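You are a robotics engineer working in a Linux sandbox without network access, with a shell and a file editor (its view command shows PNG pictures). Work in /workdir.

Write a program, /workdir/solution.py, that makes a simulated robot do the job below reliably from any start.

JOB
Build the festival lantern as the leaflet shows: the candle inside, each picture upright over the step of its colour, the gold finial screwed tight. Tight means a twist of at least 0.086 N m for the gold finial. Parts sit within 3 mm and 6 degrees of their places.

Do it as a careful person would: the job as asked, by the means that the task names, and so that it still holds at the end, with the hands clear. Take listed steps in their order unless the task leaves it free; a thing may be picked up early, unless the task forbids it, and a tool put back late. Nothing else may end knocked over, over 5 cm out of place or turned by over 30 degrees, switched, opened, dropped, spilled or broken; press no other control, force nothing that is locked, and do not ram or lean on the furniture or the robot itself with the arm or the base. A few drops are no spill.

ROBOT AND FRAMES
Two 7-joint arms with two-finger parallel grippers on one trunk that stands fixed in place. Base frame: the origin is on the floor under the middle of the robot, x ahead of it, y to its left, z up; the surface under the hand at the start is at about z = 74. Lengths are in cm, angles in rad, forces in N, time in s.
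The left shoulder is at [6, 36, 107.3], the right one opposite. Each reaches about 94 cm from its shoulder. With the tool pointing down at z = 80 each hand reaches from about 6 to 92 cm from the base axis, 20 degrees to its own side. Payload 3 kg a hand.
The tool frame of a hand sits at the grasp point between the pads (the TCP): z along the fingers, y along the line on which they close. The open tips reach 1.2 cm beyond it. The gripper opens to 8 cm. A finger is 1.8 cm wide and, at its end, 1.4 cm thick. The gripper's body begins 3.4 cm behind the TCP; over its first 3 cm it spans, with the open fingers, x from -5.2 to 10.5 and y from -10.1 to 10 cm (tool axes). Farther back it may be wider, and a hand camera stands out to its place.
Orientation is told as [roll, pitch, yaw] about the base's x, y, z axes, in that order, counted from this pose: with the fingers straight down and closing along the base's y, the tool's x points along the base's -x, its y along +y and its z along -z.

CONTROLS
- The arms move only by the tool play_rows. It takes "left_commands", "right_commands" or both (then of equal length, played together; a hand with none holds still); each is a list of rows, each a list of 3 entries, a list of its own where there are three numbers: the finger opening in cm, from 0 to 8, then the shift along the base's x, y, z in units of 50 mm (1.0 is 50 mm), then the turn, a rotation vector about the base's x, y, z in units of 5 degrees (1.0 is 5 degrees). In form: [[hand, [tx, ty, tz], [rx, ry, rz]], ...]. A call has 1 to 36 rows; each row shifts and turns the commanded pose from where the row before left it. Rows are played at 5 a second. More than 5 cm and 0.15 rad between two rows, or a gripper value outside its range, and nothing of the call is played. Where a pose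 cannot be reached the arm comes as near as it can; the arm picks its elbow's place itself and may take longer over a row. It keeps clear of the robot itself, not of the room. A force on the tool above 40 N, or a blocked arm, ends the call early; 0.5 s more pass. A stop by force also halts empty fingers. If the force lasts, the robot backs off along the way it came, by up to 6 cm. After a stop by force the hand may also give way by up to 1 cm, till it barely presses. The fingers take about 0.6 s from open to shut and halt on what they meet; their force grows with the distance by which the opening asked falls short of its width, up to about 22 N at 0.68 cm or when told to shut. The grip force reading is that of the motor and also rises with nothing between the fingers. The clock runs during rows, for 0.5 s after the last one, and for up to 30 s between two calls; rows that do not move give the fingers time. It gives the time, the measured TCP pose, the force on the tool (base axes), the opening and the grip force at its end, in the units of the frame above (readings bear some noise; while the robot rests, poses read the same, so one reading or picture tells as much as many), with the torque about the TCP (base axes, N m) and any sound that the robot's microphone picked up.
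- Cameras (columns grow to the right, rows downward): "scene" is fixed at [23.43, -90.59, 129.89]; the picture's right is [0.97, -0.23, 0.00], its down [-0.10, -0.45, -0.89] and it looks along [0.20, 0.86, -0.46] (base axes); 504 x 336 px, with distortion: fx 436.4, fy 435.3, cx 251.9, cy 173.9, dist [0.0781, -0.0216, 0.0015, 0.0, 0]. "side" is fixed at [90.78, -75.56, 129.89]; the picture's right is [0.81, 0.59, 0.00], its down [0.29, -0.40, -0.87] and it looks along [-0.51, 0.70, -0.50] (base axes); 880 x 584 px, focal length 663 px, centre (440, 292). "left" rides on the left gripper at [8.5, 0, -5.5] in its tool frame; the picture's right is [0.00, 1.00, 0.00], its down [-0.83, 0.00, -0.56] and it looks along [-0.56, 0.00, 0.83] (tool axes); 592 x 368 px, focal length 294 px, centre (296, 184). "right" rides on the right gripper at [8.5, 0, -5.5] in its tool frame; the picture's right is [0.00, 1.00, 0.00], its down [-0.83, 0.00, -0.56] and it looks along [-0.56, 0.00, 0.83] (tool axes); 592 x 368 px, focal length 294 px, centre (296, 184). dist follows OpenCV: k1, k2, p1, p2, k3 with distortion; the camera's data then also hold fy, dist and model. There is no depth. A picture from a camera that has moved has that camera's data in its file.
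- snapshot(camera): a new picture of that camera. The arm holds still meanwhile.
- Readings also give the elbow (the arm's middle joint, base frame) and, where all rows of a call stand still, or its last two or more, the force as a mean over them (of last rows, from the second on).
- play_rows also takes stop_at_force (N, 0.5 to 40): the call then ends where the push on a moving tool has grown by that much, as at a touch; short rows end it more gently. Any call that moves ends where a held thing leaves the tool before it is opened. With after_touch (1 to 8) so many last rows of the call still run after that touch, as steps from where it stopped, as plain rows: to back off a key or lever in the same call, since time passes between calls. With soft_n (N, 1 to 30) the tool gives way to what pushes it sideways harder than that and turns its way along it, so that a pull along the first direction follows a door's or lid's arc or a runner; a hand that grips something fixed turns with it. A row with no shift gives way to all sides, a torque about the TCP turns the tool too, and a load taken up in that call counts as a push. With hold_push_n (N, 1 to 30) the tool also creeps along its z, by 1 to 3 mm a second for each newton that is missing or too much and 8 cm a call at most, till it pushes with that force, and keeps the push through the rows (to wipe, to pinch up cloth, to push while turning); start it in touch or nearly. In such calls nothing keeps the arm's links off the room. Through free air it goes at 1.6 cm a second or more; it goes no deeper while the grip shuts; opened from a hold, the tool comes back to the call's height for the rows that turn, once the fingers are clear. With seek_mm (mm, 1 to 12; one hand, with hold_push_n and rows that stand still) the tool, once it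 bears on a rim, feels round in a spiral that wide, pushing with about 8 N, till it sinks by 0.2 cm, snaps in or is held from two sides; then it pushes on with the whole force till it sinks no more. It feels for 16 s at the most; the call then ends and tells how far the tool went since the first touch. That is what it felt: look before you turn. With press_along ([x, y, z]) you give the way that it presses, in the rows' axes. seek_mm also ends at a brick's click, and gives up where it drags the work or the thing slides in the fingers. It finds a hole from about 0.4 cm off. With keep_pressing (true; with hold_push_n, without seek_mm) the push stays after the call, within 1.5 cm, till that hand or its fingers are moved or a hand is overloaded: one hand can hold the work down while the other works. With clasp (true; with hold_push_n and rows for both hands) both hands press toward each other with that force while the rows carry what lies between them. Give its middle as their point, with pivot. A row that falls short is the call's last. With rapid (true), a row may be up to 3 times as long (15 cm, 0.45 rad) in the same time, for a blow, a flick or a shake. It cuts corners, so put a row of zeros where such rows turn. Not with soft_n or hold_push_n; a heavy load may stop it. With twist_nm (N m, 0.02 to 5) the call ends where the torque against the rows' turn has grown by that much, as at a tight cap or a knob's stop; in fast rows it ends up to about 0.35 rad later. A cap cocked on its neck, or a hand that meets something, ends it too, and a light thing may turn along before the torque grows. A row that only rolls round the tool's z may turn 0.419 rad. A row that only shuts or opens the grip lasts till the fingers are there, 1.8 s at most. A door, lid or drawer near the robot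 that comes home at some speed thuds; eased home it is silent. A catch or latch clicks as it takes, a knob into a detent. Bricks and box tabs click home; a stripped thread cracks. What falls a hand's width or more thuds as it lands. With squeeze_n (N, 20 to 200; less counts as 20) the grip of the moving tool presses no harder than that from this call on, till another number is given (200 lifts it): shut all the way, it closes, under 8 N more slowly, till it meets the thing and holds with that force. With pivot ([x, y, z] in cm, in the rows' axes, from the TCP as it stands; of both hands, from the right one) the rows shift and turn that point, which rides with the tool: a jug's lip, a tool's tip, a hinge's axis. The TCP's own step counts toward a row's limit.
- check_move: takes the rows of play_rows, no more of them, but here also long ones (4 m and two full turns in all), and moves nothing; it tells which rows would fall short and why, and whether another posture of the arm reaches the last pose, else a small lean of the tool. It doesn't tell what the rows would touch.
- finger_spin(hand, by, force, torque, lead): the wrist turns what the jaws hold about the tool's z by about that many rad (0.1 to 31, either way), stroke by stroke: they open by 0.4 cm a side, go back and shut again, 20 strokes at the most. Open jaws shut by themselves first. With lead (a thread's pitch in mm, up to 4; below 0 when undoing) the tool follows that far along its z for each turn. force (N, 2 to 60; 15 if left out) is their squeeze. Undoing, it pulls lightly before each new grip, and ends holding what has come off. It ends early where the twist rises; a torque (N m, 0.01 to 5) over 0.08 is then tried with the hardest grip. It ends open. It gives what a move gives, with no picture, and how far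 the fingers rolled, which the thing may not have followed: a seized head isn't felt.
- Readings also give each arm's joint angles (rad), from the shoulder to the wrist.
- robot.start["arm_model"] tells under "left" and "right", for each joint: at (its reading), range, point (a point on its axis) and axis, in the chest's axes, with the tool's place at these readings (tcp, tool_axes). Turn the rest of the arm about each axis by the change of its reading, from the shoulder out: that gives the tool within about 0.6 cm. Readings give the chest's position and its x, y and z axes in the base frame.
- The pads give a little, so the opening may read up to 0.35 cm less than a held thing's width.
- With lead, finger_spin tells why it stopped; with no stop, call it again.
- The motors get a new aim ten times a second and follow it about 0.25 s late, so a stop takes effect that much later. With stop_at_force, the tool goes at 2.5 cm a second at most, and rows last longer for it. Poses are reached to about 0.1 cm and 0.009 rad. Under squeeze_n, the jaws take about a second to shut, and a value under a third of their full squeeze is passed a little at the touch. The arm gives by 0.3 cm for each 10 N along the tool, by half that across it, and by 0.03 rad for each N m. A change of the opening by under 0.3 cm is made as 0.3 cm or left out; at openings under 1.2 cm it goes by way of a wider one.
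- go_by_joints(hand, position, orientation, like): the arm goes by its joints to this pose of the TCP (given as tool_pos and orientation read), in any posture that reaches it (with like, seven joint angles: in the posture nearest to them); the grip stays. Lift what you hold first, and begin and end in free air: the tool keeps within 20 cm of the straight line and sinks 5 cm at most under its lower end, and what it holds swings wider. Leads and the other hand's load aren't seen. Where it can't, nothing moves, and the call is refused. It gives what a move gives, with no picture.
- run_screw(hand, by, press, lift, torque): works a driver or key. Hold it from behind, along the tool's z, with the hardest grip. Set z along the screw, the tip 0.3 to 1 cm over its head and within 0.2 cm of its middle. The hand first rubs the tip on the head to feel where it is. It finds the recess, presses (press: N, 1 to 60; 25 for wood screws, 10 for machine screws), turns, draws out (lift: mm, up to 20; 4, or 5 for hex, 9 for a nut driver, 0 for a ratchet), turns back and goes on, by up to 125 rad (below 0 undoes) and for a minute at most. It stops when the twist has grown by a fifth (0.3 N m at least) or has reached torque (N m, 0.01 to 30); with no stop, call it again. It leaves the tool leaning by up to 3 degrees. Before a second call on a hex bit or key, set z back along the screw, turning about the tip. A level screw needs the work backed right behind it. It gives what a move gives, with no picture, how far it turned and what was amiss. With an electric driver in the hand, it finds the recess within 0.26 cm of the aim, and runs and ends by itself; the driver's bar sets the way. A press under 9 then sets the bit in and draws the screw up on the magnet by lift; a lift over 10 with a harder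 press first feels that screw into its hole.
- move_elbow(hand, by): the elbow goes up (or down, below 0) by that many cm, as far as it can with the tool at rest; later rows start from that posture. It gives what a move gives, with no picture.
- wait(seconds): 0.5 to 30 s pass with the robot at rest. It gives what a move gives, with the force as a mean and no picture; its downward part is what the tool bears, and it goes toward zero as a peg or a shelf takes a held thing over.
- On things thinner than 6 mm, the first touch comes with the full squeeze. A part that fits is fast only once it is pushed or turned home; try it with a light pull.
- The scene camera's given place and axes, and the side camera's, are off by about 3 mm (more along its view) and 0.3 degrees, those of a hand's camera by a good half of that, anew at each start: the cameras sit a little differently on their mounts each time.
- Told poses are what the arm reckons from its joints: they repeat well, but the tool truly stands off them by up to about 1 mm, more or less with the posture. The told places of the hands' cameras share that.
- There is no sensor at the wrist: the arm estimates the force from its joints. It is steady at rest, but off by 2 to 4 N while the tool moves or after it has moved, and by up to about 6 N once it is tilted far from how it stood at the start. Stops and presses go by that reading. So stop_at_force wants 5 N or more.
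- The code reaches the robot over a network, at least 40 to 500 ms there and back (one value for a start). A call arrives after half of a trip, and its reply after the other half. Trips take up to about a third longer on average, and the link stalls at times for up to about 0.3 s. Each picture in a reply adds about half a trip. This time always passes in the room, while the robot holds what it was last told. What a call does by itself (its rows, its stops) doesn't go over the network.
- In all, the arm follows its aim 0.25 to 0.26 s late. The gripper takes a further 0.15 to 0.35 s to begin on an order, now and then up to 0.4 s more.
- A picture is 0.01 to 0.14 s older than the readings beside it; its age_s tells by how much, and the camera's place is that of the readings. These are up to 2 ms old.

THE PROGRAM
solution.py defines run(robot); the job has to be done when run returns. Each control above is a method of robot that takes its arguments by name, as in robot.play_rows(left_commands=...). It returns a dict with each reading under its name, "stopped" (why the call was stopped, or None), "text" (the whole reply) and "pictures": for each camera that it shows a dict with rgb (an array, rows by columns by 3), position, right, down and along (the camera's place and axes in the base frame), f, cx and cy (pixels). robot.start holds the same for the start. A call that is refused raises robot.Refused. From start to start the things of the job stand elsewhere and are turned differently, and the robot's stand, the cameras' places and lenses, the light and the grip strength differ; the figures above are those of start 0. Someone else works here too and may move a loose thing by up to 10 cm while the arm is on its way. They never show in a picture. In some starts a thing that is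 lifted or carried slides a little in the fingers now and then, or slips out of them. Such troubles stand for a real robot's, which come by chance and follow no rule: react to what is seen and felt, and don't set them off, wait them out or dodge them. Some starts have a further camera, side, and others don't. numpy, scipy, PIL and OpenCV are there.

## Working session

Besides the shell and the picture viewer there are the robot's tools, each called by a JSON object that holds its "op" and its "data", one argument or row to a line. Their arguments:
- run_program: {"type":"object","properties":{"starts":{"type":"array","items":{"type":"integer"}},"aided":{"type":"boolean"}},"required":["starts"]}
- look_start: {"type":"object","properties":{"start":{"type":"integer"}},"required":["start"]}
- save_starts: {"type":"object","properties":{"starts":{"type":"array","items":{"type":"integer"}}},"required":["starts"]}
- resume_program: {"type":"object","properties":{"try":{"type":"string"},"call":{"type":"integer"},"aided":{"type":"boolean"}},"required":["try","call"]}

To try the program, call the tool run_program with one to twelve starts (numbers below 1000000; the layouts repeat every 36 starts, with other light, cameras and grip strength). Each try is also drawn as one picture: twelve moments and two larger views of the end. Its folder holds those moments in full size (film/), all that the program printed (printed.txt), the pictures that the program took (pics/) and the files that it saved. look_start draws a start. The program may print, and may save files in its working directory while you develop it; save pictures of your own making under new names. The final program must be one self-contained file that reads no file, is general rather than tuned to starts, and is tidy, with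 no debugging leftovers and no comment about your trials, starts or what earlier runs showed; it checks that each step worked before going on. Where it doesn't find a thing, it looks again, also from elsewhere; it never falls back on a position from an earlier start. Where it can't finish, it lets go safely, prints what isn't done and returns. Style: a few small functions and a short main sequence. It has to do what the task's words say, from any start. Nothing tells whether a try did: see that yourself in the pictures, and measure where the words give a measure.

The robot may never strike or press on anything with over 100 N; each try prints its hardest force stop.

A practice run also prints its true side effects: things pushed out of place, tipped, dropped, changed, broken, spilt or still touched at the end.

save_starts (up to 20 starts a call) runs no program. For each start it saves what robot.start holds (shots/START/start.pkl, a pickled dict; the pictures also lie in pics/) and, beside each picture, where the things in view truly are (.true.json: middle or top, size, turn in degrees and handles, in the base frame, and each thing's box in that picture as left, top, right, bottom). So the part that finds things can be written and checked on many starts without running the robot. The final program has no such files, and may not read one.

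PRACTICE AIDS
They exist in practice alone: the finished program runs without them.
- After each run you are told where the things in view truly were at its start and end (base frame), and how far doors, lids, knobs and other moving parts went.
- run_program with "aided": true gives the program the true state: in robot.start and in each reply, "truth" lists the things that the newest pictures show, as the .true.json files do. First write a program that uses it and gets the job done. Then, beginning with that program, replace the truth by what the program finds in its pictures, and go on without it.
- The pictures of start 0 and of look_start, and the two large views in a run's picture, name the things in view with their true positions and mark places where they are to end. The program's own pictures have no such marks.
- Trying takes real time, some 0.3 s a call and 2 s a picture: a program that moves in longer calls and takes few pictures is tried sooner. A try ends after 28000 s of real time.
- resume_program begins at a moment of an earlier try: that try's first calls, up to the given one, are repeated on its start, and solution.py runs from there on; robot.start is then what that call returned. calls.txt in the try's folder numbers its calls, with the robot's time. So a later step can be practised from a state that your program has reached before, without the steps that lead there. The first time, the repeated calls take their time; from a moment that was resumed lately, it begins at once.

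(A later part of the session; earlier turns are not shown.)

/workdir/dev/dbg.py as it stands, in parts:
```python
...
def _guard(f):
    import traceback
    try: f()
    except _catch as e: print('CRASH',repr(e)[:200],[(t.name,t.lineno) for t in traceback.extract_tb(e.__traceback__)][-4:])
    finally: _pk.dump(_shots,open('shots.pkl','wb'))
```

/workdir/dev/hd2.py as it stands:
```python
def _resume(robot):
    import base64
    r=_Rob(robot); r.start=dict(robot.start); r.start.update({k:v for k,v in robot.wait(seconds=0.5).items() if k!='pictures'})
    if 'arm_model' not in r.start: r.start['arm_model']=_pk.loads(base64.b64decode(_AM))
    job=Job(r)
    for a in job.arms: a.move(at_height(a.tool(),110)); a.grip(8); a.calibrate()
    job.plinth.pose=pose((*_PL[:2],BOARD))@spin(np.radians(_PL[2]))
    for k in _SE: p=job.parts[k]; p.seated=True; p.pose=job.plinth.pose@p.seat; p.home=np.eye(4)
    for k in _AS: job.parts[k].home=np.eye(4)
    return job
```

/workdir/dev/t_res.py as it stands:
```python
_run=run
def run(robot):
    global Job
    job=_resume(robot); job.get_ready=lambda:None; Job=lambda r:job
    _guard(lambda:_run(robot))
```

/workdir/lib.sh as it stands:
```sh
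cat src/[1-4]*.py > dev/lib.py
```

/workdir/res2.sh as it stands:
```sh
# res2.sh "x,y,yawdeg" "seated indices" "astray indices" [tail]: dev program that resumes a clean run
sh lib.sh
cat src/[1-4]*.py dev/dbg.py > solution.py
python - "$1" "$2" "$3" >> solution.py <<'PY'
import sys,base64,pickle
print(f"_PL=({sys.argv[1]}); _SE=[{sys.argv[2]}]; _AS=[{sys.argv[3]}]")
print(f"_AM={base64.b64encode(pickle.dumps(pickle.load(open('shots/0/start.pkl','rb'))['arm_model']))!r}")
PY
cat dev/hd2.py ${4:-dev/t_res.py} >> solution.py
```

```bash
cd /workdir; cat > dev/t_r4.py <<'E'
# resume, and stop once the astray part is in its seat
_run=run
def run(robot):
    global Job,TRIES
    TRIES=4
    job=_resume(robot); job.get_ready=lambda:None; J=Job; Job=lambda r:job
    due=job.due; job.due=lambda:[] if all(job.parts[k].seated for k in _AS) else due()
    job.tighten=lambda f:None
    _guard(lambda:_run(robot))
E
sh res2.sh "54.3,2.6,87" "0,1,2,3,4,6" "5" dev/t_r4.py; for s in 53 54; do awk '{printf "%s:%d:%s ", $1,$2,substr($4,1,2)}' runs/064_start$s/calls.txt | fold -w 3000 | cut -c1-6000 | tr ' ' '\n' | awk -F: 'NR>1 && $2-p>12{printf "%s ", $0} {p=$2}'; echo; done
```

```text
15:35:ch 114:235:pl 152:317:pl 188:395:pl 202:456:pl 216:504:pl 230:550:pl 244:612:pl 258:657:pl 272:705:pl 286:767:pl 289:773:pl 300:813:pl 
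15:31:ch 129:224:pl 290:494:sn 379:688:pl 401:748:pl 415:804:pl 429:858:pl 443:902:pl 457:955:pl 471:1004:pl 485:1049:pl 499:1103:pl 513:1154:pl 
```

{"op": "resume_program", "data": {
  "try": "064_start47",
  "call": 256
}}

```text
start 47: the program ran to its end; ended at 706 s after 93 calls; force stops 0; side effects: none; picture: runs/066_start47/film.png
truly, at the start (base frame, cm): lantern plinth middle [54.3, 2.6, 76.4], turned 87.0 degrees; battery candle middle [31.5, -1.9, 77.8], turned 98.0 degrees; lantern post middle [38.7, 42.1, 81.4], turned -91.0 degrees; lantern post middle [38.7, 36.1, 81.4], turned -91.0 degrees; lantern post middle [38.6, 30.1, 81.4], turned -91.0 degrees; lantern post middle [38.5, 24.1, 81.4], turned -91.0 degrees; yellow picture panel middle [37.3, -6.3, 80.4], turned -1.0 degrees; blue picture panel middle [37.2, -11.9, 80.4], turned -1.0 degrees; orange picture panel middle [37.2, -17.5, 80.4], turned -1.0 degrees; purple picture panel middle [37.1, -23.1, 80.4], turned -1.0 degrees; top frame middle [53.3, 24.0, 79.3], turned -80.0 degrees; large roof middle [58.6, -18.9, 76.7], turned 2.0 degrees; small roof middle [58.9, 44.5, 76.6], turned -101.0 degrees; gold finial middle [28.9, 21.8, 76.2], turned 143.0 degrees; green craft board middle [47.4, 9.6, 75.3], turned -91.0 degrees; lantern leaflet middle [81.7, 25.4, 87.3], turned -76.0 degrees
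truly, at the end (base frame, cm): lantern plinth middle [54.3, 2.6, 76.4], turned 87.0 degrees; lantern post middle [49.5, 7.9, 82.8], turned 177.0 degrees; lantern post middle [59.5, 7.4, 82.8], turned -93.0 degrees; lantern post middle [49.0, -2.1, 82.8], turned -93.0 degrees; lantern post middle [59.0, -2.6, 82.8], turned -92.0 degrees; yellow picture panel middle [37.3, -6.3, 80.4], turned -1.0 degrees; blue picture panel middle [37.2, -11.9, 80.4], turned -1.0 degrees; orange picture panel middle [49.3, 2.9, 82.8], turned 88.0 degrees; purple picture panel middle [54.0, -2.4, 82.8], turned -3.0 degrees; top frame middle [53.3, 24.0, 79.3], turned -80.0 degrees; large roof middle [58.6, -18.9, 76.7], turned 2.0 degrees; small roof middle [58.9, 44.5, 76.6], turned -101.0 degrees; gold finial middle [28.8, 21.8, 76.1], turned 141.0 degrees
Not done: these parts are not in their places: blue panel, yellow panel, top frame, large roof, small roof, finial.
Not done: the finial is not tight.
```

```bash
cd /workdir; cut -c1-170 runs/066_start47/log.txt | grep -v "fit lantern"
```

```text
[3] calibrate [-0.123  0.174  0.     0.     0.     0.   ]
[6] calibrate [ 0.027 -0.108  0.258  0.     0.     0.   ]
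   [16] fit board d=[ 0.038 -0.349 -0.031 -0.     0.001 -0.013] out=0.71/278 det=0.52/1236
   [16] fit board d=[ 0.017  0.004 -0.034 -0.     0.    -0.001] out=0.71/278 det=0.52/1238
[16] find_surroundings leaflet [72.554 23.655 74.     0.     0.     0.24 ] wall 68.7
   [16] search lantern 1.30 at [54.269  2.81  82.091] tilt 0.1 yaw 87.6
   [16] search large roof 1.61 at [ 58.541 -18.86   76.603] tilt 0.2 yaw 91.9
   [16] search top frame 1.66 at [53.535 24.102 79.397] tilt 0.3 yaw 8.8
   [16] search small roof 1.18 at [59.672 45.316 75.462] tilt 0.2 yaw 78.8
   [16] search finial 1.55 at [29.023 21.984 76.258] tilt 23.8 yaw -4.0
   [16] search purple panel 1.11 at [ 38.163 -17.922  77.14 ] tilt 87.7 yaw -93.4
   [16] search blue panel 1.29 at [ 37.138 -11.846  80.413] tilt 0.3 yaw -0.6
   [16] search yellow panel 1.67 at [37.484 -6.178 80.422] tilt 0.3 yaw -0.6
=== checkpoint 16 survey
   [20] search purple panel 1.66 at [ 38.245 -17.938  76.854] tilt 88.4 yaw -90.4
   [20] fit board d=[-0.194 -0.073 -0.007  0.001 -0.     0.004] out=0.90/86 det=0.75/332
[20] inspect purple panel at [ 38.245 -17.938  76.854] tilt 88 slope 2 board [47.359  9.584 75.2    0.     0.    -0.009]
[20] plan purple panel: none
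[20] scooping length 10.5 slope 0.03 across [-1.    -0.002] z 796.2
   [25] STOP stopped in row 15 (right hand): the force on the tool changed by as much as was asked; the [([-2.6, -0.7, -0.3], [34.87, -17.97, 79.52])] None
[26] trace from z 796.4 to 797.6 f [-2.6 -0.7 -0.3]
   [31] fit purple panel (held) d=[ 0.004 -0.002 -0.034 -0.002  0.003  0.001] out=0.55/42 det=0.98/52
   [35] fit purple panel (held) d=[ 0.011 -0.002 -0.018 -0.002  0.004 -0.   ] out=0.85/42 det=1.00/52
   [38] STOP stopped in row 10 (right hand): the force on the tool changed by as much as was asked; the [([-2.8, 0.0, 2.7], [37.09, -17.46, 85.37])] None
[38] lower left 0.95 f [-2.8  0.   2.7] posts []
   [41] STOP stopped in row 9 (right hand): the force on the tool changed by as much as was asked; the  [([-1.8, -0.8, 1.1], [37.15, -17.46, 85.34])] None
[41] lower left 0.92 f [-1.8 -0.8  1.1] posts []
   [44] STOP stopped in row 9 (right hand): the force on the tool changed by as much as was asked; the  [([-9.1, 0.0, 15.6], [37.14, -17.62, 85.28])] None
[44] lower left 0.86 f [-9.1  0.  15.6] posts []
   [47] STOP stopped in row 11 (right hand): the force on the tool changed by as much as was asked; the [([-0.4, 0.0, -0.4], [37.13, -17.34, 85.24])] None
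[47] lower left 0.82 f [-0.4  0.  -0.4] posts []
   [50] STOP stopped in row 11 (right hand): the force on the tool changed by as much as was asked; the [([-1.6, -0.5, 1.0], [37.21, -17.71, 85.22])] None
[50] lower left 0.80 f [-1.6 -0.5  1. ] posts []
[53] lower left -0.20 f [-0.9  0.   0. ] posts []
[55] set_down done
[55] scoop done
=== checkpoint 55 shifted purple panel
   [57] swing right [1.29, -34.9, 139.6] moved 0.05
   [61] search purple panel 1.73 at [ 37.081 -17.798  80.348] tilt 0.4 yaw 179.9
   [61] fit board d=[ 0.14  -0.156 -0.022  0.001 -0.     0.001] out=0.51/54 det=0.44/139
[61] inspect purple panel at [ 37.081 -17.798  80.348] tilt 0 slope 90 board [47.498  9.426 75.2    0.     0.    -0.008]
[63] plan purple panel: right take [ 37.1 -17.8  83.7] lean 0 yaw -0 strain 0.6 give [54.1 -2.2 86.7] lean 0 yaw -2 strain 0.9
   [67] search purple panel 1.32 at [ 36.929 -17.528  80.566] tilt 0.1 yaw -0.4
   [71] fit purple panel d=[-0.084 -0.02   0.029  0.002  0.     0.   ] out=0.89/42 det=0.83/52
   [73] fit purple panel d=[-0.035  0.007 -0.015  0.002  0.     0.002] out=0.85/42 det=0.77/52
   [76] fit purple panel (held) d=[ 0.102  0.003  0.069  0.001 -0.004  0.   ] out=0.79/42 det=1.00/44
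[76] pick gap 0.3 force 23.2
   [78] fit purple panel (held) d=[ 0.106  0.005  0.023  0.001 -0.001  0.   ] out=0.85/42 det=1.00/44
   [78] fit post d=[-0.032  0.019  0.002  0.001  0.002  0.013] out=0.80/70 det=0.86/185
   [78] fit post d=[-0.038  0.035 -0.012  0.004 -0.003  0.005] out=0.86/71 det=0.82/171
   [80] fit post d=[-0.026 -0.108 -0.004 -0.009  0.003 -0.003] out=0.78/81 det=0.83/105
   [80] fit post d=[ 0.003 -0.045  0.003 -0.004  0.001 -0.014] out=0.79/57 det=0.97/73
   [82] fit post d=[ 0.017  0.137  0.002  0.011 -0.001 -0.002] out=0.68/89 det=0.89/112
   [82] fit post d=[-0.032  0.01  -0.006  0.002  0.001  0.002] out=0.84/56 det=0.94/72
[82] line_up off [-0.013 -0.069 12.043  0.005  0.002 -0.002] f [-0.8  0.2 -2.4]
[85] find_grooves posts []
[88] lower left -0.01 f [-1.8 -0.6  3. ] posts []
   [91] fit purple panel d=[ 0.018  0.005  0.045  0.002 -0.002 -0.001] out=0.79/34 det=0.97/38
[91] check_seated purple panel [-0.013 -0.009  0.037  0.002 -0.002 -0.003]
=== checkpoint 91 purple panel
Not done: these parts are not in their places: blue panel, yellow panel, top frame, large roof, small roof, finial.
Not done: the finial is not tight.
```

```bash
cd /workdir && ls && wc -l src/*.py && cat mk.sh res2.sh && cat dev/t_r4.py dev/t_res.py dev/t_run.py && ls runs | tail -20
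```

```text
dev
lib.sh
log.txt
log1.txt
log2.txt
mk.sh
pics
res.sh
res2.sh
runs
shots
sol_064.py
solution.py
src
src_030
src_033
src_041
src_042
src_043
src_046
src_048
src_051
src_052
src_058
src_060
start0
  334 src/1_geometry.py
  372 src/2_vision.py
  210 src/3_arm.py
  915 src/4_job.py
 1831 total
cat src/[1-4]*.py dev/dbg.py ${1:-dev/t_run.py} > solution.py
sh lib.sh
# res2.sh "x,y,yawdeg" "seated indices" "astray indices" [tail]: dev program that resumes a clean run
sh lib.sh
cat src/[1-4]*.py dev/dbg.py > solution.py
python - "$1" "$2" "$3" >> solution.py <<'PY'
import sys,base64,pickle
print(f"_PL=({sys.argv[1]}); _SE=[{sys.argv[2]}]; _AS=[{sys.argv[3]}]")
print(f"_AM={base64.b64encode(pickle.dumps(pickle.load(open('shots/0/start.pkl','rb'))['arm_model']))!r}")
PY
cat dev/hd2.py ${4:-dev/t_res.py} >> solution.py
# resume, and stop once the astray part is in its seat
_run=run
def run(robot):
    global Job,TRIES
    TRIES=4
    job=_resume(robot); job.get_ready=lambda:None; J=Job; Job=lambda r:job
    due=job.due; job.due=lambda:[] if all(job.parts[k].seated for k in _AS) else due()
    job.tighten=lambda f:None
    _guard(lambda:_run(robot))
_run=run
def run(robot):
    global Job
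    job=_resume(robot); job.get_ready=lambda:None; Job=lambda r:job
    _guard(lambda:_run(robot))
_run=run
def run(robot):
    _guard(lambda:(_run(_Rob(robot)),print('cpu',round(_tm.process_time()))))
060_start43
061_start32
062_start32
063_start32
064_start44
064_start45
064_start46
064_start47
064_start48
064_start50
064_start51
064_start52
064_start53
064_start54
064_start56
064_start57
065_start47
066_start47
sima
simb
```

```bash
cd /workdir && cat src/1*.py
```

```text
"""Builds the festival lantern with two arms, guided by the cameras on the hands.

Lengths are in cm and angles in rad. A pose is a 4 x 4 matrix; a part's own
frame has its origin under its middle and z up.
"""
from collections import Counter
from contextlib import suppress
from copy import copy
from dataclasses import dataclass
from functools import cache
from itertools import cycle, pairwise, product, takewhile

import cv2
import numpy as np
from numpy.lib.stride_tricks import sliding_window_view
from numpy.linalg import inv, norm
from scipy.optimize import least_squares
from scipy.spatial import ConvexHull
from scipy.spatial.transform import Rotation

TABLE, BOARD, RACK = 74.0, 75.2, 76.7  # heights of their tops
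QUARTER = np.pi / 2
ROUND = 12  # so many turns are tried for a round part


class Setback(Exception):
    """A step did not work out; the job may look again and retry."""


# ---------------------------------------------------------------- geometry

def pose(shift=(0, 0, 0), turn=(0, 0, 0)):
    result = np.eye(4)
    result[:3, :3] = Rotation.from_rotvec(np.array(turn, float)).as_matrix()
    result[:3, 3] = shift
    return result


def spin(angle):
    return pose(turn=(0, 0, angle))


def pitch(angle):
    return pose(turn=(0, angle, 0))


def roll(angle):
    return pose(turn=(angle, 0, 0))


def up(height):
    return pose((0, 0, height))


def put(frame, points):
    return np.asarray(points) @ frame[:3, :3].T + frame[:3, 3]


def turn_of(frame):
    return Rotation.from_matrix(frame[:3, :3]).as_rotvec()


def tilt_of(frame):
    return np.arccos(np.clip(frame[2, 2], -1, 1))


def lean_and_yaw(frame):
    """Splits a rotation into a turn about the vertical and a lean after it."""
    hinge = np.cross((0, 0, 1), frame[:3, 2])
    lean = hinge / (norm(hinge) + 1e-12) * tilt_of(frame)
    level = pose(turn=-lean) @ frame
    return lean, np.arctan2(level[1, 0], level[0, 0])


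def levelled(frame, height):
    return pose((*frame[:2, 3], height)) @ spin(lean_and_yaw(frame)[1])


def wrap(angle, period=2 * np.pi):
    return (angle + period / 2) % period - period / 2


def box(colour, xs, ys, zs):
    return [(colour, np.array(list(product(xs, ys, zs)), float))]


def lathe(colour, *profile, sides=24):
    angles = (np.arange(sides) + 0.5) * 2 * np.pi / sides
    return [(colour, np.array([(r * np.cos(a), r * np.sin(a), z)
                               for r, z in profile for a in angles]))]


def pyramid(colour, *profile):
    return lathe(colour, *[(half * np.sqrt(2), z) for half, z in profile], sides=4)


def moved(frame, solids):
    return [(colour, put(frame, corners)) for colour, corners in solids]


def around(solids, count=4):
    return sum((moved(spin(k * 2 * np.pi / count), solids) for k in range(count)), [])


def tube(colour, inner, outer, zs):
    return around(box(colour, (inner, outer), (-outer, outer), zs))


def edges_of(hull):
    """Gives the ends of each edge of a convex solid and the normals of the faces that meet there."""
    for i, neighbours in enumerate(hull.neighbors):
        for j in neighbours[neighbours > i]:
            a, b = hull.equations[[i, j], :3]
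            if a @ b < 0.9999:
                yield *hull.points[np.intersect1d(hull.simplices[i], hull.simplices[j])], a, b


class Shape:
    """Coloured convex solids with points along the edges of the sharp ones."""

    def __init__(self, sharp, rounded=(), fewest=1):
        self.sharp, self.rounded = sharp, rounded
        self.solids = solids = [*sharp, *rounded]
        hulls = [ConvexHull(corners) for _, corners in solids]
        self.colours = np.array([colour for colour, _ in solids])
        self.planes = [np.unique(hull.equations.round(6), axis=0) for hull in hulls]
        self.corners = np.vstack([corners for _, corners in solids])
        self.low, self.high = self.corners.min(0), self.corners.max(0)
        self.middle = (self.low + self.high) / 2
        samples = [(*sample, hull.points.mean(0), [k] * 3)
                   for k, hull in enumerate(hulls[:len(sharp)]) for sample in self.along_edges(hull, fewest)]
        samples = np.array(samples)
        samples = samples[self.on_surface(samples)].transpose(1, 0, 2)
        self.points, self.tangents, self.face_a, self.face_b, self.centres, owners = samples
        self.hues = self.colours[owners[:, 0].astype(int)]
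        wire = np.vstack([np.linspace(p, q, 2 + int(norm(q - p) / 0.7))
                          for hull in hulls for p, q, _, _ in edges_of(hull)])
        wire = wire[np.argsort(-wire[:, 2])]
        self.wire = wire[np.unique((wire / 0.5).round(), axis=0, return_index=True)[1]]

    @staticmethod
    def along_edges(hull, fewest):
        for p, q, a, b in edges_of(hull):
            count = max(fewest, round(5 * np.sqrt(norm(q - p))))
            for k in range(count):
                yield p + (q - p) * (k + 0.5) / count, (q - p) / norm(q - p), a, b

    def on_surface(self, samples):
        """Tells which edge points are not on a seam between solids of one colour."""
        points, _, a, b, _, owners = samples.transpose(1, 0, 2)
        owners = owners[:, 0].astype(int)
        free = np.ones(len(points), bool)
        for k, planes in enumerate(self.planes):
            kin = (self.colours[owners] == self.colours[k]) & (owners != k)
            for way in (a + b, a - b, b - a):
                free &= ~kin | (((points + 0.01 * way) @ planes[:, :3].T + planes[:, 3]).max(1) > 0)
        return free

    def hides(self, eye, points, hues=None):
        """Tells which points lie behind the shape, or behind solids of their own hue."""
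        rays = eye - points
        lengths = norm(rays, axis=1)
        off_line = norm(np.cross(rays, eye - self.middle), axis=1) / lengths
        near = off_line < norm(self.high - self.middle)
        hidden = np.zeros(len(points), bool)
        for colour, planes in zip(self.colours, self.planes):
            k = np.flatnonzero(near if hues is None else near & (hues == colour))
            if len(k):
                rate = rays[k] @ planes[:, :3].T + 1e-12
                crossing = -(points[k] @ planes[:, :3].T + planes[:, 3] + 0.005) / rate
                enter = np.where(rate < 0, crossing, 0).max(1).clip(0)
                leave = np.where(rate > 0, crossing, 1).min(1).clip(None, 1)
                hidden[k] |= (leave - enter) * lengths[k] > 0.01
        return hidden

    def edges_facing(self, eye, creases):
        """Gives the points on the solids' outlines, and on their creases if asked."""
        rays = (eye - self.points) / norm(eye - self.points, axis=1, keepdims=True)
        a, b = (rays * self.face_a).sum(1), (rays * self.face_b).sum(1)
        sharp = (self.face_a * self.face_b).sum(1) < 0.85
        return np.flatnonzero((a * b < 0) | ((np.minimum(a, b) > 0.1) & sharp & creases))


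# ---------------------------------------------------------------- the kit

SIDES = ('yellow', 'blue', 'orange', 'purple')  # the steps, anticlockwise from the plinth's -y
FLOOR, SILL, POST_LENGTH, EAVES, THICKNESS = 1.4, 2.4, 12.4, 14.3, 0.3
SLOTS = [pose((-10, -16 - 5.6 * k, 0)) for k in range(4)]  # of the panel rack, on the board
SOCKETS = [pose((-9, 14.5 + 6 * k, 0)) for k in range(4)]
LEAFLET_LEAN = 0.73  # back for each cm up


def board_shape():
    slot, socket = around(box('green', (-3, 3), (0.25, 0.7), (0, 1.4)), 2), tube('green', 1.1, 1.4, (0, 1.1))
    racks = [moved(place, slot) for place in SLOTS] + [moved(place, socket) for place in SOCKETS]
    return Shape(sum(racks, box('green', (-17, 17), (-37, 37), (TABLE - BOARD, 0))))


def leaflet_shape():
    """Gives the leaflet's face, which leans back from its foot, with some room to spare in front of it."""
    face = np.array([(LEAFLET_LEAN * z, y, z) for y, z in product(np.linspace(-21, 21, 29), np.linspace(0, 27, 19))])
    shape = Shape([('paper', np.vstack([face, face - (0.8, 0, 0)]))])
    shape.wire = face - (0.8, 0, 0)
    return shape


def plinth_shape():
    sockets = around(moved(pose((5, 5, 0)), tube('brown', 1.065, 1.4, (FLOOR, SILL))))
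    ring = around(box('gold', (2.055, 2.3), (-0.3, 0.3), (FLOOR, 1.9)), 24)
    steps = [moved(spin(k * QUARTER), box(colour, (-3.6, 3.6), (-5.6, -4.4), (FLOOR, SILL))
                   + box(colour, (-3, 3), (-7.1, -5.6), (FLOOR, 1.9)))
             for k, colour in enumerate(SIDES)]
    return Shape(sum(steps, sockets + ring), pyramid('brown', (7.5, 0), (7.5, FLOOR)))


def post_shape():
    return Shape(pyramid('red', (0.5, 0), (0.5, POST_LENGTH))
                 + around(box('red', (0.225, 0.89), (0.225, 0.89), (0, POST_LENGTH))))


def panel_shape(colour):
    profile = ((4.15, 0), (4.4, 0.5), (4.4, 10.5))
    corners = [(side * x, face * THICKNESS / 2, z) for side, face, (x, z) in product((-1, 1), (-1, 1), profile)]
    shape = Shape([(colour, np.array(corners))], fewest=10)
    shape.wire = np.vstack([shape.wire, np.mgrid[-3.3:3.3:7j, :1, 1.2:9.3:8j].reshape(3, -1).T])
    return shape


def frame_shape():
    return Shape(around(box('red', (3.5, 6.5), (3.5, 6.5), (0, 0.75)))
                 + pyramid('red', (6.48, 0.8), (6.48, 1.28)) + pyramid('red', (1.08, 1.28), (1.08, 6.98))
                 + lathe('gold', (0.3, 6.98), (0.3, 8.1), sides=12),
                 around(box('gold', (6, 6.45), (-3.5, 3.5), (0, 0.75))))


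def roof_shape(half, height):
    slopes = around([('blue', np.array([(x, side * x, z) for side in (-1, 1) for x, z in
                                        ((half - 0.6, 0.1), (1.75, 0.1), (1.75, height - 1.1))]))])
    return Shape(tube('blue', 1.15, half, (0, 0.35)) + tube('blue', 1.15, 1.8, (0.35, height)), slopes)


def candle_shape():
    return Shape(lathe('cream', (1.8, 0), (1.9, 0.1), (1.9, 3.4), (1.7, 3.6))
                 + lathe('gold', (0.25, 3.6), (0.45, 4.2), (0.12, 5.35), sides=12))


def finial_shape():
    return Shape(lathe('gold', (1.7, 0), (1.7, 0.3)) + lathe('gold', (1.25, 0.3), (1.25, 1.3), (0.68, 1.75))
                 + lathe('gold', (0.66, 1.75), (0.87, 2.2), (0.72, 2.65), (0.15, 3.2)))


@dataclass(eq=False)
class Part:
    """A piece of the kit."""
    name: str
    shape: Shape
    turns: int = 1  # in how many turns about its axis it looks the same
    seat: np.ndarray = None  # its pose in the finished lantern, in the plinth's frame
    step: int = 0  # in the leaflet
    grip: float = 0  # the height at which the TCP holds it
    depth: float = 0  # how far it goes down from the first contact to its seat
    slide: float = 0  # the last bit of the way, which it slides by itself
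    thread: float = 0  # the last bit of the way, which it is screwed down
    tilts: tuple = ()  # at which it may come to rest besides upright
    waists: tuple = ()  # the heights at which it may be taken when it lies
    racked: bool = False
    snug: bool = False  # it has to be pressed home
    covers: bool = False  # in the fingers it hides its seat from the camera
    rests_on: tuple = ()
    pose: np.ndarray = None
    home: np.ndarray = None  # where it was first taken
    seated: bool = False

    def hides(self, eye, points, hues=None):
        back = inv(self.pose)
        return self.shape.hides(put(back, eye), put(back, points), hues)

    def corners(self):
        return put(self.pose, self.shape.corners)

    def middle(self):
        return put(self.pose, self.shape.middle)

    @property
    def thin(self):
        return self.name.endswith('panel')

    @property
    def ends(self):
        """Gives the turns that may put the part's ends one for the other without changing its looks much."""
        return [np.eye(4), up(self.shape.high[2]) @ pitch(np.pi)][:1 + self.racked]

    def lies(self):
        return tilt_of(self.pose) > 0.8 and (self.racked or self.turns == ROUND)

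    def span(self, grasp):
        """Gives how far the fingers have to be open to get round the part."""
        x, y, z = put(inv(grasp), self.shape.wire).T
        return max(2 * abs(y[(abs(x) < 1.3) & (z < 1.2)]).max(initial=0), THICKNESS)

    def resting(self, stance, floor):
        """Gives the pose in which the part, turned as stance, rests on a floor with its middle over the origin."""
        stance = stance @ pose(-self.shape.middle)
        return up(floor - put(stance, self.shape.corners)[:, 2].min()) @ stance


@cache
def joined(*parts):
    """Gives the shape that these parts make when they are in their seats."""
    return Shape(sum((moved(part.seat, part.shape.sharp) for part in parts), []),
                 sum((moved(part.seat, part.shape.rounded) for part in parts), []))


def make_kit():
    """Gives the board, the plinth and the other parts in the leaflet's order."""
    board = Part('board', board_shape())
    plinth = Part('plinth', plinth_shape(), seat=np.eye(4))
    candle = Part('candle', candle_shape(), ROUND, up(FLOOR), step=2, grip=2.8, depth=0.55, snug=True,
                  tilts=(0.45, QUARTER), waists=(1.9,))
    posts = [Part('post', post_shape(), 4, spin(k * QUARTER) @ pose((5, -5, FLOOR)), step=3, grip=11.5, depth=1.0,
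                  tilts=(0.45, 0.9, 1.33, QUARTER), waists=(8.9, 10.8), racked=True) for k in range(4)]
    panels = [Part(f'{colour} panel', panel_shape(colour), 2, spin(k * QUARTER) @ pose((0, -5, SILL)),
                   step=5 - k // 2, grip=8.6, depth=11.4, tilts=(0.08, 0.28, 0.55, 1.0, 1.45), racked=True,
                   rests_on=(posts[k - 1], posts[k])) for k, colour in enumerate(SIDES)]
    frame = Part('top frame', frame_shape(), 4, up(FLOOR + POST_LENGTH - 0.8), step=6, grip=6.0, depth=0.8,
                 tilts=(0.15, 0.5, 0.9), covers=True, rests_on=posts)
    large = Part('large roof', roof_shape(7.8, 3.0), 4, up(EAVES), step=7, grip=3.1, depth=6.9, slide=0.45,
                 tilts=(0.15, 0.5, 0.9), covers=True, rests_on=[frame])
    small = Part('small roof', roof_shape(4.6, 2.8), 4, up(EAVES + 3), step=8, grip=2.8, depth=3.9,
                 tilts=(0.2, 0.5, 0.9), covers=True, rests_on=[frame])
    finial = Part('finial', finial_shape(), ROUND, up(EAVES + 5.8), step=9, grip=1.7, depth=1.1, thread=0.5,
                  tilts=(0.45, 1.94), waists=(0.15,))
    yellow, blue, orange, purple = panels
    return board, plinth, [candle, *posts, purple, orange, blue, yellow, frame, large, small, finial]
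```

```bash
cd /workdir && cat src/2*.py
```

```text
# ---------------------------------------------------------------- seeing

DOWN = np.diag([-1.0, 1.0, -1.0, 1.0])  # the tool with its fingers straight down
MOUNT = np.array([[0, -0.8271, -0.5621, 8.5], [1, 0, 0, 0], [0, -0.5621, 0.8271, -5.5], [0, 0, 0, 1]])
COLOURS = {  # hue and its spread in degrees, range of saturation, least brightness
    'red': (3, 17, 0.37, 1, 0.08), 'orange': (28, 10, 0.45, 1, 0.2), 'gold': (45, 15, 0.42, 1, 0.12),
    'yellow': (56, 12, 0.4, 1, 0.2), 'blue': (217, 20, 0.3, 1, 0.1), 'purple': (272, 24, 0.25, 1, 0.12),
    'cream': (65, 42, 0.085, 0.4, 0.3), 'green': (152, 22, 0.25, 1, 0.1)}
CELL = 0.5  # of the grid on which parts are looked for
BOARD_TINT = np.array([0.62, 1, 0.82])


def colour_masks(image):
    hue, saturation, value = cv2.split(cv2.cvtColor(cv2.GaussianBlur(image, (0, 0), 0.7) / 255, cv2.COLOR_RGB2HSV))
    return {name: np.float32((abs(wrap(hue - mean, 360)) < spread) & (saturation > pale)
                             & (saturation <= rich) & (value > dark))
            for name, (mean, spread, pale, rich, dark) in COLOURS.items()}


def without_cast(image):
    """Balances the colours on the green board, where enough of it shows."""
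    board = image[colour_masks(image)['green'] > 0] + 1
    if len(board) < 3000:
        return image
    return image * np.float32(np.clip(BOARD_TINT / np.median(board / board[:, 1:2], axis=0), 0.88, 1.12))


def finger_solids(gap):
    tip = box('finger', (-0.95, 0.95), (gap / 2 - 0.05, gap / 2 + 1.6), (-0.7, 1.05))[0][1]
    root = box('finger', (-1.25, 1.25), (gap / 2 + 0.6, gap / 2 + 2.9), (-3.4, -2.2))[0][1]
    return around([('finger', tip), ('finger', np.vstack([tip[tip[:, 2] < 0], root]))], 2)


class View:
    """A picture from a hand, with the camera's pose and a mask for each colour."""

    def __init__(self, picture, gap, correction):
        axes = np.column_stack([picture[key] for key in ('right', 'down', 'along')])
        self.told = pose(picture['position'], Rotation.from_matrix(axes).as_rotvec())
        self.camera = self.told @ correction
        self.tool = self.told @ inv(MOUNT)
        self.focal = picture['f']
        self.centre = np.array([picture['cx'], picture['cy']]) - 0.5
        self.image = np.asarray(picture['rgb'], np.float32)
        self.masks = colour_masks(without_cast(self.image))
        self.clear = np.zeros(self.image.shape[:2], np.float32)
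        self.clear[3:-3, 3:-3] = 1
        self.blank(self.clear, [put(self.tool, corners) for _, corners in finger_solids(gap)])

    def blank(self, mask, solids, margin=1):
        for corners in solids:
            outline = cv2.convexHull(np.int32(self.project(corners).round()))
            cv2.fillConvexPoly(mask, outline, 0)
            cv2.polylines(mask, [outline], True, 0, margin)

    def without(self, parts):
        """Gives the view with the colours of these parts rubbed out."""
        view = copy(self)
        view.masks = {hue: mask.copy() for hue, mask in self.masks.items()}
        for part in parts:
            for hue in set(part.shape.colours) & set(COLOURS):
                solids = [put(part.pose, corners) for colour, corners in part.shape.solids if colour == hue]
                for mask in {'gold': ('gold', 'yellow'), 'yellow': ('gold', 'yellow')}.get(hue, [hue]):
                    view.blank(view.masks[mask], solids, 5)
        return view

    def patches_of(self, part, others):
        """Gives the view with a panel's picture painted over in its colour, and blind where other parts show."""
        view = copy(self)
        view.masks = {hue: self.masks[hue].copy() for hue in set(part.shape.hues) & set(COLOURS)}
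        for mask in view.masks.values() if part.thin else ():
            for outline in cv2.findContours(np.uint8(mask), cv2.RETR_EXTERNAL, cv2.CHAIN_APPROX_SIMPLE)[0]:
                cv2.fillConvexPoly(mask, cv2.convexHull(outline), 1)
        free = self.clear.copy()
        self.blank(free, [put(other.pose, corners) for other in others for _, corners in other.shape.solids])
        view.clear = self.clear * np.max([free, *view.masks.values()], axis=0)
        return view

    def project(self, points):
        return self.pixels_of(put(inv(self.camera), points))

    def pixels_of(self, local):
        return local[..., :2] / np.maximum(local[..., 2:], 0.5) * self.focal + self.centre

    def far_points(self, pixels):
        return put(self.camera, np.insert((pixels - self.centre) / self.focal, 2, 1, axis=-1) * 100)


def sample(image, pixels):
    return cv2.remap(image, np.float32(pixels), None, cv2.INTER_LINEAR, borderMode=cv2.BORDER_REPLICATE)


def visible_edges(view, part, scene, creases):
    """Gives a part's edge points that show in a view, their pixels and their outward normals."""
    shape, eye = part.shape, view.camera[:3, 3]
    index = shape.edges_facing(put(inv(part.pose), eye), creases)
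    points = put(part.pose, shape.points[index])
    pixels = view.project(points)
    along = view.project(points + 0.01 * shape.tangents[index] @ part.pose[:3, :3].T) - pixels
    normals = along[:, ::-1] * (1, -1) / (norm(along, axis=1, keepdims=True) + 1e-12)
    outward = pixels - view.project(put(part.pose, shape.centres[index]))
    normals *= np.sign((normals * outward).sum(1, keepdims=True))
    shows = sample(view.clear, pixels[None])[0] > 0.99
    if part.racked and tilt_of(part.pose) < 0.3:
        shows &= points[:, 2] > RACK
    for thing in {part, *scene}:
        shows[shows] = ~thing.hides(eye, points[shows])
        if not creases:
            beside = view.far_points(pixels[shows] + 2.5 * normals[shows])
            shows[shows] = ~thing.hides(eye, beside, shape.hues[index[shows]])
    if not creases:
        shows &= np.isin(shape.hues[index], list(COLOURS))
    return index[shows], pixels[shows], normals[shows]


def nearest_edges(view, part, scene, stage):
    """Looks across each edge for where the part's colour ends, or else for a step in the picture.

    Gives the edge points, their normals, and the places found along these (NaN for none),
    both scaled so that a miss of 1 is the stage's whole reach.
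    """
    by_colour, width, reach = stage
    reach = max(reach, min(30, width * view.focal / norm(part.middle() - view.camera[:3, 3])))
    index, pixels, normals = visible_edges(view, part, scene, not by_colour)
    if not len(index):
        return np.zeros((0, 3)), normals, np.zeros(0)
    steps = np.arange(-reach - 1.5, reach + 1.6, 0.5)
    lines = pixels[:, None] + steps[:, None] * normals[:, None]
    if by_colour:
        hues = part.shape.hues[index]
        profile = sum(sample(view.masks[hue], lines) * (hues == hue)[:, None] for hue in set(hues))
        slope, least = profile[:, :-3] - profile[:, 3:], 0.5
    else:
        along = normals[:, None, ::-1] * (1, -1)
        profile = sum(sample(view.image, lines + k * along) for k in (-1.2, 0, 1.2)) / 3
        slope, least = norm(profile[:, 3:] - profile[:, :-3], axis=2), 8
    before, at, after = slope[:, :-2], slope[:, 1:-1], slope[:, 2:]
    peaks = (at >= before) & (at > after) & (at > least) & (at > 0.25 * at.max(1, keepdims=True))
    peaks &= sample(view.clear, lines)[:, 2:-3] > 0.99
    offsets = steps[1:-4] + 0.75 + 0.25 * (before - after) / np.minimum(before - 2 * at + after, -1e-6)
    offsets = np.where(peaks, offsets, np.inf)
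    best = offsets[np.arange(len(index)), abs(offsets).argmin(1)]
    places = np.where(np.isfinite(best), best + (pixels * normals).sum(1), np.nan)
    return part.shape.points[index], normals / reach, places / reach


def misses(views, edges, frame, swell=0):
    """Gives how far each edge point is off if its part stands at frame and shows swell pixels too wide."""
    return np.concatenate([(view.project(put(frame, points)) * normals).sum(1) + swell * norm(normals, axis=1) - places
                           for view, (points, normals, places) in zip(views, edges)])


def settle(errors_of, change):
    """Finds the change, in units of its spread, that best removes the errors, outliers aside."""
    def residuals(change):
        errors = 4 * errors_of(change)
        errors = errors[np.isfinite(errors)]
        return np.r_[np.sign(errors) * np.sqrt(np.log1p(errors ** 2) * min(1, 100 / (len(errors) + 1))), change]

    return least_squares(residuals, change, method='lm', ftol=1e-4).x


OUTLINE = ((True, 0.9, 8), (True, 0.5, 5), (True, 0.25, 3.5))  # by colour, reach in cm, least reach in pixels
CREASES = ((False, 0.9, 8), (False, 0.4, 5))
DETAIL = ((False, 0, 4), (False, 0, 2.5), (False, 0, 1.5))


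def fit(part, views, scene, spread, stages=OUTLINE + DETAIL, expected=None, pivot=None):
    """Moves a part onto its edges in the views, and gives how far from its expected pose that is.

    spread tells how far it may be from there, along its axes and turned about the pivot; it is the result's unit.
    """
    expected = part.pose if expected is None else expected
    about = expected @ (pose(part.shape.middle) if pivot is None else pivot)
    local, change = inv(about) @ expected, np.zeros(7)

    def placed(change):
        return about @ pose(*(change[:6] * spread).reshape(2, 3)) @ local

    for stage in stages:
        edges = [nearest_edges(view, part, scene, stage) for view in views]
        change = settle(lambda change: misses(views, edges, placed(change), 0.3 * change[6]), change)
        part.pose = placed(change)
    return norm(change[:6])


def outline_match(part, views, scene, stage=(True, 0.16, 3)):
    """Gives the share of the part's outline that shows where it should, and how long that outline is."""
    edges = [nearest_edges(view, part, scene, stage) for view in views]
    errors = misses(views, edges, part.pose)
    return (abs(errors) < 0.75).sum() / (len(errors) + 5), len(errors)


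def drift(before, after, hue):
    """Gives by how many pixels the things of a colour have moved from one view to the other."""
    greys = [np.uint8(view.image.mean(2)) for view in (before, after)]
    spots = cv2.goodFeaturesToTrack(greys[0], 60, 0.02, 10, mask=np.uint8(before.masks[hue] * before.clear))
    if spots is None:
        return np.inf
    return np.median(norm(cv2.calcOpticalFlowPyrLK(*greys, spots, None)[0] - spots, axis=2))


def find_correction(view, gap):
    """Works out from the outer edges of the dark finger pads how the camera truly sits on its hand."""
    grey = np.log(cv2.GaussianBlur(view.image.mean(2), (0, 0), 0.7) + 5)
    edge = np.vstack([np.linspace((0.84, 0.935, -0.39), (0.84, 0.935, 0.73), 12),
                      np.linspace((0.63, 0.825, -0.56), (-0.69, 0.825, -0.56), 12)]) + (0, gap / 2, 0)
    points = put(inv(MOUNT), np.vstack([edge, edge * (1, -1, 1)]))
    outward, best = np.sign(points[:, :1]) * (1.2, 0), np.zeros(3)
    for step in (0.045, 0.006):
        shifts = best + step * np.mgrid[-15:16, -15:16, -15:16].reshape(3, -1).T
        pixels = view.pixels_of(points - shifts[:, None])
        best = shifts[(sample(grey, pixels + outward) - sample(grey, pixels - outward)).sum(1).argmax()]
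    return pose(best)


def probes(part, count=40):
    """Gives points just inside a part and points beside it, their hues, and +1 or -1 for which."""
    random, shape = np.random.default_rng(0), part.shape
    index = random.choice(np.flatnonzero(np.isin(shape.hues, list(COLOURS))), count)
    inside = shape.points[index] + np.clip(0.5 * (shape.centres - shape.points)[index], -0.4, 0.4)
    angles, axes = np.arange(count) * 2 * np.pi / count, [0, 2 if part.thin else 1]
    ways = np.c_[np.cos(angles), np.sin(angles)]
    ways /= abs(ways).max(1, keepdims=True)
    beside, half = inside.copy(), (shape.high - shape.middle)[axes]
    beside[:, axes] = shape.middle[axes] + ways * (half + 0.9)
    if part.thin:
        inside[:, axes] = shape.middle[axes] + ways * (half - np.resize((0.5, 1.5), (count, 1)))
    return np.vstack([inside, beside]), np.tile(shape.hues[index], 2), np.repeat([1, -1], count)


def colours_at(views, points, hues):
    """Gives for each point how many views show it at all, and how many show it in each of the hues."""
    counts = 0
    for view in views:
        pixels = view.project(points).reshape(len(points), -1, 2)
        counts = counts + np.array([sample(mask * view.clear, pixels) for mask in (1, *map(view.masks.get, hues))])
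    return counts.reshape(-1, *points.shape[:-1])


def colour_match(part, views):
    """Tells how well the part's colours show at its pose, and not beside it."""
    points, hues, signs = probes(part)
    hues, index = np.unique(hues, return_inverse=True)
    counts = colours_at(views, put(part.pose, points), hues)
    return np.choose(index, counts[1:]) @ signs / (1 + len(points) / 4 + counts[0].sum() / 2)


def likely_poses(part, views, stances, low, high, count):
    """Gives the few distinct poses, stances shifted by low to high, at which the part's colours show best."""
    points, hues, signs = probes(part)
    hues, index = np.unique(hues, return_inverse=True)
    cells = np.int32([put(stance, points) / CELL + 0.5 for stance in stances] + np.array(1000)) - 1000
    first, size = cells.min((0, 1)), np.int32(np.subtract(high, low) / CELL) + 1
    grid = np.moveaxis(np.indices(size + cells.max((0, 1)) - first), 0, -1)
    counts = colours_at(views, (grid + first) * CELL + low, hues)
    stride = 2 if len(stances) > 100 else 1
    shares = sliding_window_view(counts[1:] / (counts[0] + 0.5), size, (1, 2, 3))[..., ::stride, ::stride, ::stride]
    ranked = []
    for stance, probed in zip(stances, cells - first):
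        scores = np.tensordot(np.float32(signs), shares[(index, *probed.T)], 1)
        scores -= np.maximum(np.arange(scores.shape[2]) * stride * CELL + TABLE - BOARD, 0)
        for k in np.argpartition(-scores.ravel(), 30)[:30]:
            ranked.append((scores.flat[k], low + np.multiply(np.unravel_index(k, scores.shape), stride * CELL), stance))
    poses = []
    for _, shift, stance in sorted(ranked, key=lambda entry: -entry[0])[:1000]:
        frame = pose(shift) @ stance
        if len(poses) < count and all(norm((frame - other)[:3]) > 1.2 for other in poses):
            poses.append(frame)
    return poses


def stances_of(part, floor, upset):
    """Gives the ways in which a part stands on a floor and, if it may be upset, leans or lies there."""
    count = 1 if part.turns == ROUND else 24 // part.turns
    stances = [spin(k * np.pi / 12) for k in range(count)]
    if upset:
        yaws = np.arange(0, 6.2, np.pi / (6 if part.turns == ROUND else 12))
        skews = np.arange(6 if part.thin else 1) * np.pi / 6
        stances += [spin(yaw) @ roll(tilt) @ pitch(skew) for yaw, tilt, skew in product(yaws, part.tilts, skews)]
    return [part.resting(stance, floor) for stance in stances]


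def spread_of(slack, upset):
    """Gives how far a loose part may be off a guess that is good to about slack."""
    return np.array([slack, slack, 0.7, 0.2, 0.2, 0.2] if upset else [slack, slack, 0.07, 0.004, 0.004, 0.2])


def search(part, views, scene, near=None, hints=()):
    """Finds a part near a point, or anywhere on the table, and gives how well it matches (0 to 2)."""
    low, high = ((16, -52), (88, 54)) if near is None else (near[:2] - 11, near[:2] + 11)
    others = [other for other in scene if other is not part]
    rest = [view.without(others) for view in views]
    patches = [view.patches_of(part, others) for view in rest]
    results, known = [], [] if part.pose is None else [part.pose]
    upward = sum(frame[:3, 2] for frame in known) + np.array([0, 0, 0.3])
    for floor, upset in ((BOARD, False), (TABLE, False), (TABLE, True)):
        stances = stances_of(part, floor, upset)
        guesses = likely_poses(part, patches, stances, (*low, 0), (*high, 4 * upset), 3 + 5 * upset)
        for part.pose in [*known, *hints, *guesses]:
            fit(part, rest, scene, spread_of(1, upset), OUTLINE + OUTLINE[-1:])
            match = outline_match(part, rest, scene)[0] + colour_match(part, patches)
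            doubt = 0.07 * (upset or tilt_of(part.pose) > 0.12) + 0.02 * (floor < BOARD)
            results.append((match - doubt - 0.08 * np.clip(part.corners()[:, 2].min() - BOARD, 0, 3), part.pose, upset))
        score, part.pose, upset = max(results, key=lambda result: result[0])
        if score > 1.25 and near is None and part.turns != ROUND:
            break
    part.pose = max((part.pose @ end for end in part.ends), key=lambda frame: frame[:3, 2] @ upward)
    fit(part, views, scene, spread_of(0.2, upset), DETAIL)
    return score


def bulges(panel, view, scene, by_colour):
    """Gives how far a panel's outline sticks out at each corner that should be cut, against the side above it."""
    points, normals, _ = edges = nearest_edges(view, panel, scene, (by_colour, 0.3, 3))
    pixel = norm(panel.middle() - view.camera[:3, 3]) / view.focal
    out = -misses([view], [edges], panel.pose) / norm(normals, axis=1) * pixel
    for side in (-1, 1):
        here = (points[:, 0] * side > 4) & np.isfinite(out)
        cut, flank = out[here & (abs(points[:, 2] - 0.2) < 0.15)], out[here & (abs(points[:, 2] - 1.5) < 1)]
        if len(cut) > 3 and len(flank) > 1:
            yield np.median(cut) - np.median(flank)


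def find_top(panel, views, scene):
    """Turns a panel's frame round if its cut corners, which mark its foot, show at the other end."""
    uncut, before = [], panel.pose
    for panel.pose in (before @ end for end in panel.ends):
        uncut.append(sum(np.clip(bulge - 0.06, -0.08, 0.08) for view, by_colour in product(views, (True, False))
                         for bulge in bulges(panel, view, scene, by_colour)))
    panel.pose = before @ panel.ends[int(uncut[0] > uncut[1] + 0.03)]


def find_board(board, views):
    """Lays the board over the green that the views show, and gives the share of its outline that matches."""
    grid = np.dstack(np.meshgrid(np.arange(10, 100, 0.5), np.arange(-60, 65, 0.5), BOARD))
    green = sum(sample((view.masks['green'] - 0.4) * view.clear, view.project(grid)) for view in views)
    cover = cv2.blur(green.clip(-0.4, 0.4), tuple(np.int32(4 * board.shape.high[:2])))
    board.pose = pose(grid.reshape(-1, 3)[cover.argmax()])
    for stages in (OUTLINE[:1] * 3, OUTLINE):
        fit(board, views, [], spread_of(1, False), stages)
    board.pose = levelled(board.pose, BOARD)
    return outline_match(board, views, [], (True, 0.4, 4))[0]


def palest(places, rim, inward, views):
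    """Gives the one of the places at which a sheet looks palest inside its rim, against what lies outside."""
    inner, outer = (np.array([put(place, rim + way * inward) for place in places]) for way in (1, -1))
    steps = 0
    for view in views:
        grey = np.log(cv2.GaussianBlur(view.image.mean(2), (0, 0), 1.5) + 5)
        a, b = view.project(inner), view.project(outer)
        steps += (sample(grey, a) - sample(grey, b)).clip(-0.3, 0.6) * sample(view.clear, a) * sample(view.clear, b)
    return places[steps.sum(1).argmax()]


def find_leaflet(board, views):
    """Gives the pose of the leaflet, which stands behind the board."""
    foot = [(0, y, 0) for y in range(-20, 21, 3)]
    sides = [(LEAFLET_LEAN * z, y, z) for y, z in product((-21, 21), range(2, 16, 3))]
    inward = [(0.8, 0, 0)] * len(foot) + [(0, -0.8 * np.sign(y), 0) for _, y, _ in sides]
    spots = [pose(board.pose[:3, 3] + (x, y, TABLE - BOARD)) for x, y in product(range(17, 35), range(8, 40))]
    places = [spot @ turn for spot, turn in product(spots, map(spin, np.linspace(-0.45, 0.45, 31)))]
    return palest(places, np.array(foot + sides), np.array(inward), views)


def find_wall(board, views):
    """Gives the y of the wall on the board's left."""
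    places = [pose(board.pose[:3, 3] + (0, y, TABLE - BOARD)) for y in range(45, 70)]
    return palest(places, np.outer(range(25), (1, 0, 0)), np.array((0, 1.5, 0)), views)[1, 3]
```

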